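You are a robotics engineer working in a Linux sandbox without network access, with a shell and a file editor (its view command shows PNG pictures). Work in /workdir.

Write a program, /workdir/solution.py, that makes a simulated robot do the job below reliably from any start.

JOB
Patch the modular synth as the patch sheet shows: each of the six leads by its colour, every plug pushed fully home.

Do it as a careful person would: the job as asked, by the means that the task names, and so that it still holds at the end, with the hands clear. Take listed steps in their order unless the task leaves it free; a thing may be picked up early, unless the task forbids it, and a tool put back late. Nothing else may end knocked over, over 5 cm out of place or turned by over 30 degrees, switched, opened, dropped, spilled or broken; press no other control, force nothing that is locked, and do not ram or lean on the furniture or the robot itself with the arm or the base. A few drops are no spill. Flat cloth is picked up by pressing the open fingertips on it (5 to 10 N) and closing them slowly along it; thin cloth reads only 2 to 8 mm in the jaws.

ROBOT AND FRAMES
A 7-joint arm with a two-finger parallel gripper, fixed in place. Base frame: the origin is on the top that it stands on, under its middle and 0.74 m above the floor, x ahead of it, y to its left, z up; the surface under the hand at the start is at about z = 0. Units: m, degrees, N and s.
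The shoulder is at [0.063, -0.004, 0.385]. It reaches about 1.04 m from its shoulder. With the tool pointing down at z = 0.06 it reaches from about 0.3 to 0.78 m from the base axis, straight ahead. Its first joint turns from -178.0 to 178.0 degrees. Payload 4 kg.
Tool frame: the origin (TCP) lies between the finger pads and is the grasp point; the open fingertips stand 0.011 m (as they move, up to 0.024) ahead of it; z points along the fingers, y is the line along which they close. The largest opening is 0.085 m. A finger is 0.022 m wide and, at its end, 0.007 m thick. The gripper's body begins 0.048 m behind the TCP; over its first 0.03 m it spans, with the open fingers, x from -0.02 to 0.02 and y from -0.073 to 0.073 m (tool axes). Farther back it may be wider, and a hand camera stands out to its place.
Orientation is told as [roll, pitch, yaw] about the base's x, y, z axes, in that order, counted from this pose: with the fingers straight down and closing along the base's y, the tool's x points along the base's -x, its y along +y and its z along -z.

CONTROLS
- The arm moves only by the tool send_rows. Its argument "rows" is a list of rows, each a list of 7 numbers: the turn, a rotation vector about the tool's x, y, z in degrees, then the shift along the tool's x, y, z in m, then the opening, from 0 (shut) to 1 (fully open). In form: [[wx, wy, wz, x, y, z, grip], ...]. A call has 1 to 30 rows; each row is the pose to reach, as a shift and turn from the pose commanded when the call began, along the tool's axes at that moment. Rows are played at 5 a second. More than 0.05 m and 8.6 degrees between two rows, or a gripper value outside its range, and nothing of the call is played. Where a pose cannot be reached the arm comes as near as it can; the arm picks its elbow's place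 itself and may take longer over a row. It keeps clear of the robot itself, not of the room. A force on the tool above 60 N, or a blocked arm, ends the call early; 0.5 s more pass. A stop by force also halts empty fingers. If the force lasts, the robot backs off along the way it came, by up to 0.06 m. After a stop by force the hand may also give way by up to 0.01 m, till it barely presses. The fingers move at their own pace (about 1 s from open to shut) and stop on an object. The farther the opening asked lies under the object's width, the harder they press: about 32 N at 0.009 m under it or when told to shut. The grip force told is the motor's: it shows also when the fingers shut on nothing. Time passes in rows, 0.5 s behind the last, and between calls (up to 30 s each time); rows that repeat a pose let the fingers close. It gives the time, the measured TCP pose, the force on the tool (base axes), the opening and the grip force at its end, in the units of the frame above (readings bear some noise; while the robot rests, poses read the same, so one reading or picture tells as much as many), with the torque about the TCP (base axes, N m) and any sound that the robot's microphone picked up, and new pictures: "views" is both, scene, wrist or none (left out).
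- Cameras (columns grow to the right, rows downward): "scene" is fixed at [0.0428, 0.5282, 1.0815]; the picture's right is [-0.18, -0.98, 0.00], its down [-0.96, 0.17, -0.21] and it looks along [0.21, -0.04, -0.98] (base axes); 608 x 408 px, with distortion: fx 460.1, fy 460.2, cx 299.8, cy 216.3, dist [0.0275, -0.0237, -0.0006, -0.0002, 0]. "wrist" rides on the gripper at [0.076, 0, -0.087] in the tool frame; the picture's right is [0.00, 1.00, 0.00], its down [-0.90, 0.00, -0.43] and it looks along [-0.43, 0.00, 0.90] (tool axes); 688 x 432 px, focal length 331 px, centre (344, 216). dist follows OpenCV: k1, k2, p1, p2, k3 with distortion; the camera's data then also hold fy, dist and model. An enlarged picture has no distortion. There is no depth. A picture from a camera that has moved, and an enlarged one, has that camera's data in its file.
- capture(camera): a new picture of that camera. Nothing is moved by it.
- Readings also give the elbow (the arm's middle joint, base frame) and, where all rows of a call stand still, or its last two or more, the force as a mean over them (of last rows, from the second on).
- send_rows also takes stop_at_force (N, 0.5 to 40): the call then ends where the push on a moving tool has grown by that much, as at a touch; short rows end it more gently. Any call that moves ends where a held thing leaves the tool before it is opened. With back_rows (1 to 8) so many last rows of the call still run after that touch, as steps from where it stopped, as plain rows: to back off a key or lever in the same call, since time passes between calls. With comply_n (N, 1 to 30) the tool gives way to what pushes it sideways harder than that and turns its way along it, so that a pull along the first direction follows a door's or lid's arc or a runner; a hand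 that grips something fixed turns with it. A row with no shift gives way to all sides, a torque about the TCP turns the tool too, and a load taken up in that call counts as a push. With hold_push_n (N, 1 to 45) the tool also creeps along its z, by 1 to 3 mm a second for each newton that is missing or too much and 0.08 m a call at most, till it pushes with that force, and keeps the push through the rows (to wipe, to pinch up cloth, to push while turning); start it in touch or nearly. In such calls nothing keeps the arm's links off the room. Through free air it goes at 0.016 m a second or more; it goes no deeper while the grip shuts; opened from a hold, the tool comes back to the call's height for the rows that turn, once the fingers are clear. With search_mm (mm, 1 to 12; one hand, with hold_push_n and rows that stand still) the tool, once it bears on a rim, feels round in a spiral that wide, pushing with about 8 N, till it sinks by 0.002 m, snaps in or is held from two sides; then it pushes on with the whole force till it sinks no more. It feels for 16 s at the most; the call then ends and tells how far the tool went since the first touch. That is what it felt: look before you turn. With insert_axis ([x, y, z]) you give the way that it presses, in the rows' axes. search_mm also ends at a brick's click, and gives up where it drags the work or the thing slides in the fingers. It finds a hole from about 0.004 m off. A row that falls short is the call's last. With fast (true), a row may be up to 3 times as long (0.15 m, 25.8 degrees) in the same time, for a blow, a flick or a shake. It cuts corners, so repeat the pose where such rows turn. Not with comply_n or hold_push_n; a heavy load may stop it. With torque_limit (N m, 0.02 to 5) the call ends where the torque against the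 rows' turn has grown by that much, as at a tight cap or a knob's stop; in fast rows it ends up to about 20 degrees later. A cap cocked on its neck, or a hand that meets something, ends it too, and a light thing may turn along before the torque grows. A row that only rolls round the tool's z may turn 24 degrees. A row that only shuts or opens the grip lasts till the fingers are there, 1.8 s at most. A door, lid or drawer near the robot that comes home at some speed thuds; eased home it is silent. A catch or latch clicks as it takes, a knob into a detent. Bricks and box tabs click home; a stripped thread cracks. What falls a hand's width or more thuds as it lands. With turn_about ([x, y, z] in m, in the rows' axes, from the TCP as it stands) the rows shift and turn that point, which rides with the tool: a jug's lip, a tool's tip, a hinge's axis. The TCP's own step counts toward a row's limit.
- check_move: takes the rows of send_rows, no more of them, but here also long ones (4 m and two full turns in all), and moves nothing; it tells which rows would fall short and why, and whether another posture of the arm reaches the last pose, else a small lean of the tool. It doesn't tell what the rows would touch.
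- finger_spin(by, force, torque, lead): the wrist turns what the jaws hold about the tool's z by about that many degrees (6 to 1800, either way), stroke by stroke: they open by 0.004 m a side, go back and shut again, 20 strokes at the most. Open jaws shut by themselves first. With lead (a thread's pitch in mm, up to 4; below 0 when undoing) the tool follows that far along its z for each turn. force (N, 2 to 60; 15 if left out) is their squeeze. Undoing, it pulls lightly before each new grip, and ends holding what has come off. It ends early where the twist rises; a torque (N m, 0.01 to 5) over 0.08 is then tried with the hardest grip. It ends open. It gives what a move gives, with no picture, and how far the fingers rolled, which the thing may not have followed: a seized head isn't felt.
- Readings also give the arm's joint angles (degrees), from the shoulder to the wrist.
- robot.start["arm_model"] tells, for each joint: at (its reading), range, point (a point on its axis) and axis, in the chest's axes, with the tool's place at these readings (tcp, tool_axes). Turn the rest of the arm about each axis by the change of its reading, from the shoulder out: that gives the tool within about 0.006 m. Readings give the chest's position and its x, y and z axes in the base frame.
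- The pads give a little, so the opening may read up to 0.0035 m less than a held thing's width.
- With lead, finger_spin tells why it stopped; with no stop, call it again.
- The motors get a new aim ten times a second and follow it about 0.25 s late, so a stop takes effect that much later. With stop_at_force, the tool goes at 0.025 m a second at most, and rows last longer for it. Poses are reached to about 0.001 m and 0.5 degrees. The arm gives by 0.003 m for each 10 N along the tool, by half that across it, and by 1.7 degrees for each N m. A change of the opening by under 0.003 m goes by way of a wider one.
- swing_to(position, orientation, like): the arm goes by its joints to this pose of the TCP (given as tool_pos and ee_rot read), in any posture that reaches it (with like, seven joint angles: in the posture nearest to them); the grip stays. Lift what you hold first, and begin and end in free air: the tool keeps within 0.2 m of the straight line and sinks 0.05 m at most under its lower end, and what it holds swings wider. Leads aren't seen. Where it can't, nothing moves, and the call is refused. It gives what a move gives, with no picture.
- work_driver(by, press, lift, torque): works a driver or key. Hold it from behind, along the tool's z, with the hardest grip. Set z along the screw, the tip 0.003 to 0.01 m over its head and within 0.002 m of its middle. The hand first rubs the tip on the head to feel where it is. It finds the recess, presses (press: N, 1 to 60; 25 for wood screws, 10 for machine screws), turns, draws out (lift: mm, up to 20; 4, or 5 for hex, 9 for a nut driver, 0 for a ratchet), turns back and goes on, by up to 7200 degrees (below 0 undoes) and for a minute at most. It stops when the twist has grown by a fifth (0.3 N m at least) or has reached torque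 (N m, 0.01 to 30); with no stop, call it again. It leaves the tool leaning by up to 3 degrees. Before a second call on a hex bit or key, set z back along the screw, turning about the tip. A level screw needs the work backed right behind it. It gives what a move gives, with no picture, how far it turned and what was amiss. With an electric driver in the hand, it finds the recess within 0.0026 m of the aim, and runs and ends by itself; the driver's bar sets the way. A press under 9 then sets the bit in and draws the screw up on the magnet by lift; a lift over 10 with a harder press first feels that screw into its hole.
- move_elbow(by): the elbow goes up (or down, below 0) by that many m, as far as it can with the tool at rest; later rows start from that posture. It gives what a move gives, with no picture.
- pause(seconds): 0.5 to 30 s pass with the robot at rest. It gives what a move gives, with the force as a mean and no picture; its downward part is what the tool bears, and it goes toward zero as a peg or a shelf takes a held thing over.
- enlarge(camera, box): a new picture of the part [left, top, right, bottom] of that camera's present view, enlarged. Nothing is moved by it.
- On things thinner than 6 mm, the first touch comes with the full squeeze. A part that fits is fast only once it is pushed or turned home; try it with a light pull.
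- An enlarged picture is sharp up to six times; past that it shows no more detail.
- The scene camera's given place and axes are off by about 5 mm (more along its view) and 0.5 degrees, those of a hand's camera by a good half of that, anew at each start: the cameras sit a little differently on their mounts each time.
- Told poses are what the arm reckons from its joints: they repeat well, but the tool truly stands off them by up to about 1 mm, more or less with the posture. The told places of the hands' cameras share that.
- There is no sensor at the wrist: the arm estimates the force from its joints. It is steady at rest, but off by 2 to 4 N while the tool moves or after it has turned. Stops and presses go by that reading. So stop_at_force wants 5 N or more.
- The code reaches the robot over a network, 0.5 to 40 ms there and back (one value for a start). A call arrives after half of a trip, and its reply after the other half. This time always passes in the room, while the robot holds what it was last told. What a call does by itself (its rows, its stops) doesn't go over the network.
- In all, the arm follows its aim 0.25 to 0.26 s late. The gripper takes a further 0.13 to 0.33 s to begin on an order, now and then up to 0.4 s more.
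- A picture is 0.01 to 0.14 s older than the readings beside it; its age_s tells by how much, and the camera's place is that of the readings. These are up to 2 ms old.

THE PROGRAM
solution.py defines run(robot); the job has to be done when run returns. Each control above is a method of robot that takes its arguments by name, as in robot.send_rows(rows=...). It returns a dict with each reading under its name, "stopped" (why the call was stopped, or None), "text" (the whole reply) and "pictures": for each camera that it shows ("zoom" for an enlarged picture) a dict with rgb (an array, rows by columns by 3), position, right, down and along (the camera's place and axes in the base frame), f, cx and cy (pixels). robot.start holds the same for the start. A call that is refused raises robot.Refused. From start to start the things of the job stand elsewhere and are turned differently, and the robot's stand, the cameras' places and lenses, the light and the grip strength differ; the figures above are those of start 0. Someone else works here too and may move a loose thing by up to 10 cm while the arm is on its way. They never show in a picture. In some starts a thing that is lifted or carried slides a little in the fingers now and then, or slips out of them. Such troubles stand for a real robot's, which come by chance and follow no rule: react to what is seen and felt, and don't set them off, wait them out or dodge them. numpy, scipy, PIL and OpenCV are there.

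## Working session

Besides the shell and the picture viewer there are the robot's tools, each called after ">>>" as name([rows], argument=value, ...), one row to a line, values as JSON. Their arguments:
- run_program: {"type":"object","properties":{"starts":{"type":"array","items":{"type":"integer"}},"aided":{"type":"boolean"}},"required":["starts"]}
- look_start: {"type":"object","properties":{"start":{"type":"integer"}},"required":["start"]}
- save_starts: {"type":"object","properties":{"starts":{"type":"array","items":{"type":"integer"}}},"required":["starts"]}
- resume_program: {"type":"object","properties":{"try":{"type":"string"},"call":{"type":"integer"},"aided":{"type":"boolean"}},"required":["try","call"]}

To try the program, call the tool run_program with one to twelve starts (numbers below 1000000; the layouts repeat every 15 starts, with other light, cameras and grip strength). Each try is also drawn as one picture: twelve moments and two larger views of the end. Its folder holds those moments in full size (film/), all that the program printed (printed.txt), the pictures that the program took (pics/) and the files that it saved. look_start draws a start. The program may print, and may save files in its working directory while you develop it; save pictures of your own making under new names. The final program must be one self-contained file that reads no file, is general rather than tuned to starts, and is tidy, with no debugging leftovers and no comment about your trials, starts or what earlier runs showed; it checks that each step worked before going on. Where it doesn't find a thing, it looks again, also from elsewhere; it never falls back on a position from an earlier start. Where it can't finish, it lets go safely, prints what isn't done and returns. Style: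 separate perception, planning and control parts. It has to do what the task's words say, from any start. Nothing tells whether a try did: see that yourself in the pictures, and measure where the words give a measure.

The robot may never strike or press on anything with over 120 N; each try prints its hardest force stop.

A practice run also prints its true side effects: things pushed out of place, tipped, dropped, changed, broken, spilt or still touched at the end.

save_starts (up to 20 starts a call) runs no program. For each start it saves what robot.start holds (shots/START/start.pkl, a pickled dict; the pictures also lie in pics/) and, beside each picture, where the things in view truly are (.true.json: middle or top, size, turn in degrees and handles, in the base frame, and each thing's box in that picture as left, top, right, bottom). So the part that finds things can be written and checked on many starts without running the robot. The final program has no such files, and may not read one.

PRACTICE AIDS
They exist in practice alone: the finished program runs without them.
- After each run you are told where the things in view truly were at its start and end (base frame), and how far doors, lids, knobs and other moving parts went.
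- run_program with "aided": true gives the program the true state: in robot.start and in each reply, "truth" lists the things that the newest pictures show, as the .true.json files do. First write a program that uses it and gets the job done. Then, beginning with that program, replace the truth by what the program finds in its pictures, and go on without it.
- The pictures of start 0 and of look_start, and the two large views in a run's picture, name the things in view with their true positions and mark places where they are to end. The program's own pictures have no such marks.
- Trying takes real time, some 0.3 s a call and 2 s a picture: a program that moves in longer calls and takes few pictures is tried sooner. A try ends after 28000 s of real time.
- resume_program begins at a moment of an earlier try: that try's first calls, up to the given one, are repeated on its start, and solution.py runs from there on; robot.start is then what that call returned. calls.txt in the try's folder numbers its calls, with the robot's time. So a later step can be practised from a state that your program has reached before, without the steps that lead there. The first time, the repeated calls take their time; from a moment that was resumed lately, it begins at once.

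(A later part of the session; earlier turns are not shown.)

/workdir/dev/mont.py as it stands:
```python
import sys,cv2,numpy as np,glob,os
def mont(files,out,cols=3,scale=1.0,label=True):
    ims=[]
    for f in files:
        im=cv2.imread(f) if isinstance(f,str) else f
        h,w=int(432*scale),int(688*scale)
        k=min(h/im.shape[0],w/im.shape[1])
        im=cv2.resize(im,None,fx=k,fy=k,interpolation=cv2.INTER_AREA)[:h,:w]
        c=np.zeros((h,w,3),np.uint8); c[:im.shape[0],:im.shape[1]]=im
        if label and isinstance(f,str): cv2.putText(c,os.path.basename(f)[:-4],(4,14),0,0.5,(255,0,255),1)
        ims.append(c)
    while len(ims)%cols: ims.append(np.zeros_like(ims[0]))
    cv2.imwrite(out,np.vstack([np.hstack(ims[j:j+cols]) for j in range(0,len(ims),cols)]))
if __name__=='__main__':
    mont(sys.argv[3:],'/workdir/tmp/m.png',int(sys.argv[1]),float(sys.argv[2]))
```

>>> run_program(starts=[19,7,9,66], aided=true)

```text
start 19: the program ran to its end; ended at 23 s after 15 calls; force stops 0; side effects: none; picture: runs/006_start19/film.png
truly, at the start (base frame, m): yellow patch lead middle [0.304, 0.386, 0.012]; yellow patch plug middle [0.171, 0.388, 0.014], turned -91.0 degrees; yellow patch plug middle [0.437, 0.385, 0.014], turned -91.0 degrees; green patch lead middle [0.304, 0.426, 0.012]; green patch plug middle [0.171, 0.428, 0.014], turned -91.0 degrees; green patch plug middle [0.437, 0.425, 0.014], turned -91.0 degrees; red patch lead middle [0.305, 0.466, 0.012]; red patch plug middle [0.172, 0.468, 0.014], turned -91.0 degrees; red patch plug middle [0.438, 0.465, 0.014], turned -91.0 degrees; blue patch lead middle [0.305, 0.506, 0.012]; blue patch plug middle [0.172, 0.508, 0.014], turned -91.0 degrees; blue patch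 plug middle [0.438, 0.505, 0.014], turned -91.0 degrees; orange patch lead middle [0.306, 0.546, 0.012]; orange patch plug middle [0.173, 0.548, 0.014], turned -91.0 degrees; orange patch plug middle [0.439, 0.545, 0.014], turned -91.0 degrees; purple patch lead middle [0.306, 0.586, 0.012]
truly, at the end (base frame, m): yellow patch lead middle [0.304, 0.386, 0.012]; yellow patch plug middle [0.171, 0.388, 0.014], turned -91.0 degrees; yellow patch plug middle [0.437, 0.385, 0.014], turned -91.0 degrees; green patch lead middle [0.304, 0.426, 0.012]; green patch plug middle [0.171, 0.428, 0.014], turned -91.0 degrees; green patch plug middle [0.437, 0.425, 0.014], turned -91.0 degrees; red patch lead middle [0.305, 0.466, 0.012]; red patch plug middle [0.172, 0.468, 0.014], turned -91.0 degrees; red patch plug middle [0.438, 0.465, 0.014], turned -91.0 degrees; blue patch lead middle [0.305, 0.506, 0.012]; blue patch plug middle [0.172, 0.508, 0.014], turned -91.0 degrees; blue patch plug middle [0.438, 0.505, 0.014], turned -91.0 degrees; orange patch lead middle [0.306, 0.546, 0.012]; orange patch plug middle [0.173, 0.548, 0.014], turned -91.0 degrees; orange patch plug middle [0.439, 0.545, 0.014], turned -91.0 degrees; purple patch lead middle [0.306, 0.586, 0.012]
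[0.2616 0.269  0.056 ] 0.6696739196777344
   #1 send_rows3 t=2.2 p=[0.35, 0.3499, 0.3805] F=[-1.8, -0.1, -0.1] w=0.0204 q=[44, 21, -8, 85, 3, 74, 127]
goal [ 57.  23.   0.  77.  21.  82. 122.]
   #2 swing_to t=3.9 p=[0.4072, 0.326, 0.4243] F=[-0.7, 0.2, 0.1] w=0.0199 q=[57, 23, 1, 77, 20, 82, 123]
   #3 capture
(Pose(p=array([ 0.439, -0.289,  0.056]), R=array([[1., 0., 0.],
       [0., 1., 0.],
       [0., 0., 1.]])), 0.4215802550315857)
goal [  8.  -4.   0. 114. -21.  53. 160.]
   #4 swing_to t=7.9 p=[0.4094, 0.1397, 0.4173] F=[0.5, 0.5, 1.0] w=0.0199 q=[10, -4, 2, 114, -21, 53, 161]
   #5 capture
(Pose(p=array([0.5084, 0.026 , 0.056 ]), R=array([[-0.0349, -0.9994,  0.    ],
       [ 0.9994, -0.0349,  0.    ],
       [ 0.    ,  0.    ,  1.    ]])), 0.4728791415691376)
goal [ 12.  22.   0. 126. -14.  40. 140.]
   #6 swing_to t=10.9 p=[0.33, 0.1075, 0.2044] F=[-0.7, -0.4, 0.8] w=0.0199 q=[13, 22, 2, 126, -15, 40, 141]
   #7 capture
goal [ 22.  46.  28. 101. -28.  76. 100.]
   #8 swing_to t=13.7 p=[0.3655, 0.0899, 0.1828] F=[-2.1, -0.1, 2.3] w=0.0199 q=[21, 45, 26, 101, -27, 75, 99]
   #9 capture
goal [ 49.  45.   0.  94.  13.  72. 104.]
   #10 swing_to t=16.7 p=[0.3377, 0.2168, 0.1884] F=[-1.8, 0.3, -0.2] w=0.0199 q=[48, 44, -2, 94, 14, 72, 103]
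   #11 capture
(Pose(p=array([0.2764, 0.2524, 0.0918]), R=array([[-0.3799,  0.925 ,  0.    ],
       [-0.925 , -0.3799,  0.    ],
       [ 0.    ,  0.    ,  1.    ]])), array([ 0.1952, -0.1398,  0.3124, -0.0367,  0.0218, -0.0113]), 1.170611784617023)
goal [ 20.  52. -26.  88.  -5.  41. 129.]
   #12 swing_to t=20.4 p=[0.4307, 0.4125, 0.1524] F=[-0.4, -0.1, 0.4] w=0.0199 q=[21, 52, -26, 88, -4, 41, 129]
   #13 capture
goal [59. 60.  0. 52.  7. 78. 99.]
   #14 swing_to t=23.1 p=[0.3989, 0.4987, 0.172] F=[-1.1, -0.2, 0.0] w=0.0199 q=[59, 61, -1, 51, 8, 79, 99]
   #15 capture

start 7: the program ran to its end; ended at 23 s after 15 calls; force stops 0; side effects: none; picture: runs/006_start7/film.png
truly, at the start (base frame, m): yellow patch lead middle [0.346, 0.41, 0.012]; yellow patch plug middle [0.213, 0.403, 0.014], turned -87.0 degrees; yellow patch plug middle [0.479, 0.417, 0.014], turned -87.0 degrees; green patch lead middle [0.344, 0.45, 0.012]; green patch plug middle [0.211, 0.443, 0.014], turned -87.0 degrees; green patch plug middle [0.476, 0.457, 0.014], turned -87.0 degrees; red patch lead middle [0.342, 0.49, 0.012]; red patch plug middle [0.209, 0.483, 0.014], turned -87.0 degrees; red patch plug middle [0.474, 0.497, 0.014], turned -87.0 degrees; blue patch lead middle [0.339, 0.53, 0.012]; blue patch plug middle [0.207, 0.523, 0.014], turned -87.0 degrees; blue patch plug middle [0.472, 0.537, 0.014], turned -87.0 degrees; orange patch lead middle [0.337, 0.57, 0.012]; orange patch plug middle [0.205, 0.563, 0.014], turned -87.0 degrees; orange patch plug middle [0.47, 0.577, 0.014], turned -87.0 degrees; purple patch lead middle [0.335, 0.61, 0.012]
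truly, at the end (base frame, m): yellow patch lead middle [0.346, 0.41, 0.012]; yellow patch plug middle [0.213, 0.403, 0.014], turned -87.0 degrees; yellow patch plug middle [0.479, 0.417, 0.014], turned -87.0 degrees; green patch lead middle [0.344, 0.45, 0.012]; green patch plug middle [0.211, 0.443, 0.014], turned -87.0 degrees; green patch plug middle [0.476, 0.457, 0.014], turned -87.0 degrees; red patch lead middle [0.342, 0.49, 0.012]; red patch plug middle [0.209, 0.483, 0.014], turned -87.0 degrees; red patch plug middle [0.474, 0.497, 0.014], turned -87.0 degrees; blue patch lead middle [0.339, 0.53, 0.012]; blue patch plug middle [0.207, 0.523, 0.014], turned -87.0 degrees; blue patch plug middle [0.472, 0.537, 0.014], turned -87.0 degrees; orange patch lead middle [0.337, 0.57, 0.012]; orange patch plug middle [0.205, 0.563, 0.014], turned -87.0 degrees; orange patch plug middle [0.47, 0.577, 0.014], turned -87.0 degrees; purple patch lead middle [0.335, 0.61, 0.012]
[0.2554 0.2978 0.056 ] 0.7577195763587952
   #1 send_rows3 t=2.3 p=[-0.0645, 0.4553, 0.3806] F=[-0.6, 0.7, -1.4] w=0.028 q=[97, 24, -13, 81, 5, 75, 70]
goal [58. 10.  0. 97. 22. 67. 52.]
   #2 swing_to t=5.2 p=[0.3718, 0.2929, 0.4224] F=[0.8, 1.3, -0.1] w=0.0204 q=[59, 10, 2, 97, 22, 67, 53]
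   #3 capture
(Pose(p=array([0.2454, 0.2978, 0.056 ]), R=array([[-0.0349,  0.9994,  0.    ],
       [-0.9994, -0.0349,  0.    ],
       [ 0.    ,  0.    ,  1.    ]])), 0.7053384184837341)
goal [ 38.  -9.   0. 118.   7.  45.  42.]
   #4 swing_to t=8.1 p=[0.3672, 0.2028, 0.4176] F=[0.8, 0.3, 0.8] w=0.0204 q=[39, -9, 2, 118, 7, 45, 42]
   #5 capture
(Pose(p=array([0.2454, 0.2978, 0.056 ]), R=array([[-0.0349,  0.9994,  0.    ],
       [-0.9994, -0.0349,  0.    ],
       [ 0.    ,  0.    ,  1.    ]])), 0.6290500164031982)
goal [ 28.  14.   0. 136.  -7.  32.  58.]
   #6 swing_to t=10.9 p=[0.2742, 0.138, 0.2121] F=[0.6, 1.5, -0.7] w=0.0204 q=[27, 14, -2, 136, -6, 31, 57]
   #7 capture
goal [ 11.  34.   0. 112. -16.  60.  44.]
   #8 swing_to t=13.1 p=[0.323, 0.1277, 0.2002] F=[-0.5, 2.2, -0.2] w=0.0204 q=[10, 34, 0, 112, -16, 60, 44]
   #9 capture
goal [ 50.  37.   0. 103.  11.  65.  66.]
   #10 swing_to t=15.6 p=[0.3071, 0.2184, 0.2048] F=[0.6, 1.4, -1.5] w=0.0204 q=[49, 37, -3, 103, 12, 66, 64]
   #11 capture
(Pose(p=array([0.2467, 0.2976, 0.0566]), R=array([[-0.0246,  0.9997,  0.    ],
       [-0.9997, -0.0246,  0.    ],
       [ 0.    ,  0.    ,  1.    ]])), array([-0.0007,  0.0028, -0.0003,  0.0043, -0.0007, -0.005 ]), 0.058205039402054126)
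goal [ 17.  48. -27. 102. -13.  22.  99.]
   #12 swing_to t=19.9 p=[0.4092, 0.4037, 0.1451] F=[0.6, 0.9, -1.0] w=0.0204 q=[17, 48, -28, 102, -10, 22, 96]
   #13 capture
goal [61. 53. -0. 68.  8. 64. 55.]
   #14 swing_to t=22.8 p=[0.3821, 0.4896, 0.1757] F=[0.7, 1.3, -1.0] w=0.0204 q=[60, 52, 0, 68, 8, 64, 56]
   #15 capture

start 9: the program ran to its end; ended at 24 s after 15 calls; force stops 0; side effects: none; picture: runs/006_start9/film.png
truly, at the start (base frame, m): yellow patch lead middle [0.491, -0.286, 0.012]; yellow patch plug middle [0.452, -0.159, 0.014], turned -163.0 degrees; yellow patch plug middle [0.529, -0.413, 0.014], turned -163.0 degrees; green patch lead middle [0.529, -0.274, 0.012]; green patch plug middle [0.49, -0.147, 0.014], turned -163.0 degrees; green patch plug middle [0.568, -0.402, 0.014], turned -163.0 degrees; red patch lead middle [0.567, -0.263, 0.012]; red patch plug middle [0.529, -0.135, 0.014], turned -163.0 degrees; red patch plug middle [0.606, -0.39, 0.014], turned -163.0 degrees; blue patch lead middle [0.606, -0.251, 0.012]; blue patch plug middle [0.567, -0.124, 0.014], turned -163.0 degrees; blue patch plug middle [0.644, -0.378, 0.014], turned -163.0 degrees; orange patch lead middle [0.644, -0.239, 0.012]; orange patch plug middle [0.605, -0.112, 0.014], turned -163.0 degrees; orange patch plug middle [0.682, -0.367, 0.014], turned -163.0 degrees; purple patch lead middle [0.682, -0.228, 0.012]
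truly, at the end (base frame, m): yellow patch lead middle [0.491, -0.286, 0.012]; yellow patch plug middle [0.452, -0.159, 0.014], turned -163.0 degrees; yellow patch plug middle [0.529, -0.413, 0.014], turned -163.0 degrees; green patch lead middle [0.529, -0.274, 0.012]; green patch plug middle [0.49, -0.147, 0.014], turned -163.0 degrees; green patch plug middle [0.568, -0.402, 0.014], turned -163.0 degrees; red patch lead middle [0.567, -0.263, 0.012]; red patch plug middle [0.529, -0.135, 0.014], turned -163.0 degrees; red patch plug middle [0.606, -0.39, 0.014], turned -163.0 degrees; blue patch lead middle [0.606, -0.251, 0.012]; blue patch plug middle [0.567, -0.124, 0.014], turned -163.0 degrees; blue patch plug middle [0.644, -0.378, 0.014], turned -163.0 degrees; orange patch lead middle [0.644, -0.239, 0.012]; orange patch plug middle [0.605, -0.112, 0.014], turned -163.0 degrees; orange patch plug middle [0.682, -0.367, 0.014], turned -163.0 degrees; purple patch lead middle [0.682, -0.228, 0.012]
[ 0.366 -0.201  0.056] 0.7116709351539612
   #1 send_rows4 t=2.5 p=[0.5174, -0.0195, 0.3809] F=[0.0, -1.1, -1.1] w=0.0198 q=[-43, 41, -77, 83, 40, 86, 148]
goal [-47.  34. -32.  66.  38.  95. 120.]
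   #2 swing_to t=5.3 p=[0.4295, -0.3471, 0.4218] F=[1.3, -3.8, -0.3] w=0.0198 q=[-46, 34, -30, 66, 37, 95, 120]
   #3 capture
(Pose(p=array([ 0.4695, -0.4499,  0.056 ]), R=array([[-0.9976, -0.0698,  0.    ],
       [ 0.0698, -0.9976,  0.    ],
       [ 0.    ,  0.    ,  1.    ]])), 0.3431093990802765)
goal [-70.  -3.   0. 111. -13.  51. 155.]
   #4 swing_to t=9.6 p=[0.2414, -0.3474, 0.4214] F=[1.0, -4.8, 0.3] w=0.0198 q=[-73, -2, -2, 111, -13, 52, 155]
   #5 capture
(Pose(p=array([ 0.114, -0.429,  0.056]), R=array([[1., 0., 0.],
       [0., 1., 0.],
       [0., 0., 1.]])), 0.4162616729736328)
goal [-70.  24.   0. 122. -13.  42. 140.]
   #6 swing_to t=12.6 p=[0.2108, -0.2707, 0.2043] F=[0.5, -4.9, 0.6] w=0.0198 q=[-70, 24, 0, 123, -13, 41, 140]
   #7 capture
goal [-79.  41.   0. 102. -16.  64. 126.]
   #8 swing_to t=14.6 p=[0.1945, -0.3097, 0.1805] F=[-0.3, -5.6, 0.5] w=0.0198 q=[-80, 42, 0, 102, -15, 65, 125]
   #9 capture
goal [-40.  45.   0.  91.  11.  74.  96.]
   #10 swing_to t=17.2 p=[0.3046, -0.2726, 0.1923] F=[0.8, -5.3, 0.7] w=0.0198 q=[-40, 45, 0, 91, 11, 74, 96]
   #11 capture
(Pose(p=array([ 0.3607, -0.1954,  0.0569]), R=array([[-0.9999,  0.011 ,  0.    ],
       [-0.011 , -0.9999,  0.    ],
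       [ 0.    ,  0.    ,  1.    ]])), array([-0.0016, -0.0008,  0.001 , -0.0016,  0.0004,  0.0024]), 0.07220311554215186)
goal [-68.  52. -26.  87.  -6.  38. 119.]
   #12 swing_to t=21.1 p=[0.4964, -0.3711, 0.1503] F=[-1.1, -5.7, 0.0] w=0.0198 q=[-68, 52, -26, 88, -6, 38, 119]
   #13 capture
goal [-30.  63.   0.  46.   6.  80.  89.]
   #14 swing_to t=24.1 p=[0.583, -0.3412, 0.1733] F=[0.7, -4.5, 0.8] w=0.0198 q=[-31, 63, -1, 45, 8, 81, 88]
   #15 capture

start 66: the program ran to its end; ended at 24 s after 15 calls; force stops 0; side effects: none; picture: runs/006_start66/film.png
truly, at the start (base frame, m): yellow patch lead middle [0.342, 0.382, 0.012]; yellow patch plug middle [0.209, 0.381, 0.014], turned -90.0 degrees; yellow patch plug middle [0.475, 0.382, 0.014], turned -90.0 degrees; green patch lead middle [0.342, 0.421, 0.012]; green patch plug middle [0.209, 0.421, 0.014], turned -90.0 degrees; green patch plug middle [0.475, 0.422, 0.014], turned -90.0 degrees; red patch lead middle [0.342, 0.462, 0.012]; red patch plug middle [0.209, 0.461, 0.014], turned -90.0 degrees; red patch plug middle [0.475, 0.462, 0.014], turned -90.0 degrees; blue patch lead middle [0.341, 0.502, 0.012]; blue patch plug middle [0.209, 0.501, 0.014], turned -90.0 degrees; blue patch plug middle [0.474, 0.502, 0.014], turned -90.0 degrees; orange patch lead middle [0.341, 0.542, 0.012]; orange patch plug middle [0.208, 0.541, 0.014], turned -90.0 degrees; orange patch plug middle [0.474, 0.542, 0.014], turned -90.0 degrees; purple patch lead middle [0.341, 0.582, 0.012]
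truly, at the end (base frame, m): yellow patch lead middle [0.342, 0.382, 0.012]; yellow patch plug middle [0.209, 0.381, 0.014], turned -90.0 degrees; yellow patch plug middle [0.475, 0.382, 0.014], turned -90.0 degrees; green patch lead middle [0.342, 0.421, 0.012]; green patch plug middle [0.209, 0.421, 0.014], turned -90.0 degrees; green patch plug middle [0.475, 0.422, 0.014], turned -90.0 degrees; red patch lead middle [0.342, 0.462, 0.012]; red patch plug middle [0.209, 0.461, 0.014], turned -90.0 degrees; red patch plug middle [0.475, 0.462, 0.014], turned -90.0 degrees; blue patch lead middle [0.341, 0.502, 0.012]; blue patch plug middle [0.209, 0.501, 0.014], turned -90.0 degrees; blue patch plug middle [0.474, 0.502, 0.014], turned -90.0 degrees; orange patch lead middle [0.341, 0.542, 0.012]; orange patch plug middle [0.208, 0.541, 0.014], turned -90.0 degrees; orange patch plug middle [0.474, 0.542, 0.014], turned -90.0 degrees; purple patch lead middle [0.341, 0.582, 0.012]
[0.2745 0.291  0.056 ] 0.6407549977302551
   #1 send_rows2 t=2.5 p=[0.4671, 0.2027, 0.3799] F=[-0.2, 0.2, 0.0] w=0.0199 q=[2, 25, -37, 84, 15, 75, 140]
goal [ 38.  33. -33.  68.  37.  95. 114.]
   #2 swing_to t=4.8 p=[0.4258, 0.3353, 0.4219] F=[-4.1, -1.2, 1.4] w=0.0199 q=[39, 33, -31, 68, 36, 95, 114]
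   #3 capture
(Pose(p=array([ 0.439, -0.294,  0.056]), R=array([[1., 0., 0.],
       [0., 1., 0.],
       [0., 0., 1.]])), 0.3785119354724884)
goal [ 23.  -3.   0. 109.  -5.  54. 158.]
   #4 swing_to t=8.8 p=[0.4083, 0.1691, 0.4258] F=[-3.0, 1.0, 1.1] w=0.0199 q=[19, -3, -4, 109, -5, 54, 158]
   #5 capture
(Pose(p=array([0.6491, 0.4932, 0.056 ]), R=array([[ 0.8829, -0.4695,  0.    ],
       [ 0.4695,  0.8829,  0.    ],
       [ 0.    ,  0.    ,  1.    ]])), 0.3446251451969147)
goal [ 15.  22.   0. 126. -15.  40. 137.]
   #6 swing_to t=11.8 p=[0.3251, 0.1271, 0.2051] F=[-0.3, 0.7, 4.0] w=0.0199 q=[15, 22, 0, 126, -15, 40, 136]
   #7 capture
goal [ 21.  45.  28. 104. -32.  75. 103.]
   #8 swing_to t=14.3 p=[0.3581, 0.0986, 0.1794] F=[-0.2, 2.8, 3.0] w=0.0199 q=[18, 45, 24, 104, -30, 73, 101]
   #9 capture
goal [46. 43.  0. 94.  9. 73. 91.]
   #10 swing_to t=17.1 p=[0.3374, 0.2219, 0.194] F=[-1.2, 1.0, 1.5] w=0.0199 q=[47, 44, 1, 94, 9, 73, 91]
   #11 capture
(Pose(p=array([0.2178, 0.2688, 0.069 ]), R=array([[-0.1442,  0.9896,  0.    ],
       [-0.9896, -0.1442,  0.    ],
       [ 0.    ,  0.    ,  1.    ]])), array([ 0.0618, -0.0021,  0.0799, -0.0518, -0.0111, -0.0068]), 1.315494829301329)
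goal [ 20.  53. -25.  83.  -3.  43. 129.]
   #12 swing_to t=21.0 p=[0.4642, 0.4167, 0.1555] F=[-0.7, 0.3, 2.0] w=0.0199 q=[20, 53, -26, 83, -2, 43, 128]
   #13 capture
goal [55. 61.  0. 50.  6. 77. 83.]
   #14 swing_to t=24.0 p=[0.4344, 0.4892, 0.1741] F=[-2.7, 1.1, 2.2] w=0.0199 q=[54, 61, -2, 50, 8, 78, 82]
   #15 capture
```

```bash
cd /workdir; ls -la --time-style=full-iso runs/; cat runs/005*/printed.txt | cut -c1-200
```

```text
total 36
drwxr-xr-x 9 agent agent 4096 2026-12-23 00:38:21.343252573 +0000 .
drwxr-xr-x 9 agent agent 4096 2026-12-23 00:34:45.903243486 +0000 ..
drwxr-xr-x 4 agent agent 4096 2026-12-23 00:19:52.227205792 +0000 002_start0
drwxr-xr-x 4 agent agent 4096 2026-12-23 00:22:03.231211317 +0000 003_start0
drwxr-xr-x 4 agent agent 4096 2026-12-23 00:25:31.979220122 +0000 004_start2
drwxr-xr-x 4 agent agent 4096 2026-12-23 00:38:56.075254037 +0000 006_start19
drwxr-xr-x 4 agent agent 4096 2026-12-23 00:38:56.943254074 +0000 006_start66
drwxr-xr-x 4 agent agent 4096 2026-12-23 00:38:56.947254074 +0000 006_start7
drwxr-xr-x 4 agent agent 4096 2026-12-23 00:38:55.731254023 +0000 006_start9cat: 'runs/005*/printed.txt': No such file or directory
```

```bash
cd /workdir/runs; python3 /workdir/dev/mont.py 4 0.62 $(for s in 19 66; do ls 006_start$s/pics/*wrist.png; done)
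```

```text
(no output)
```

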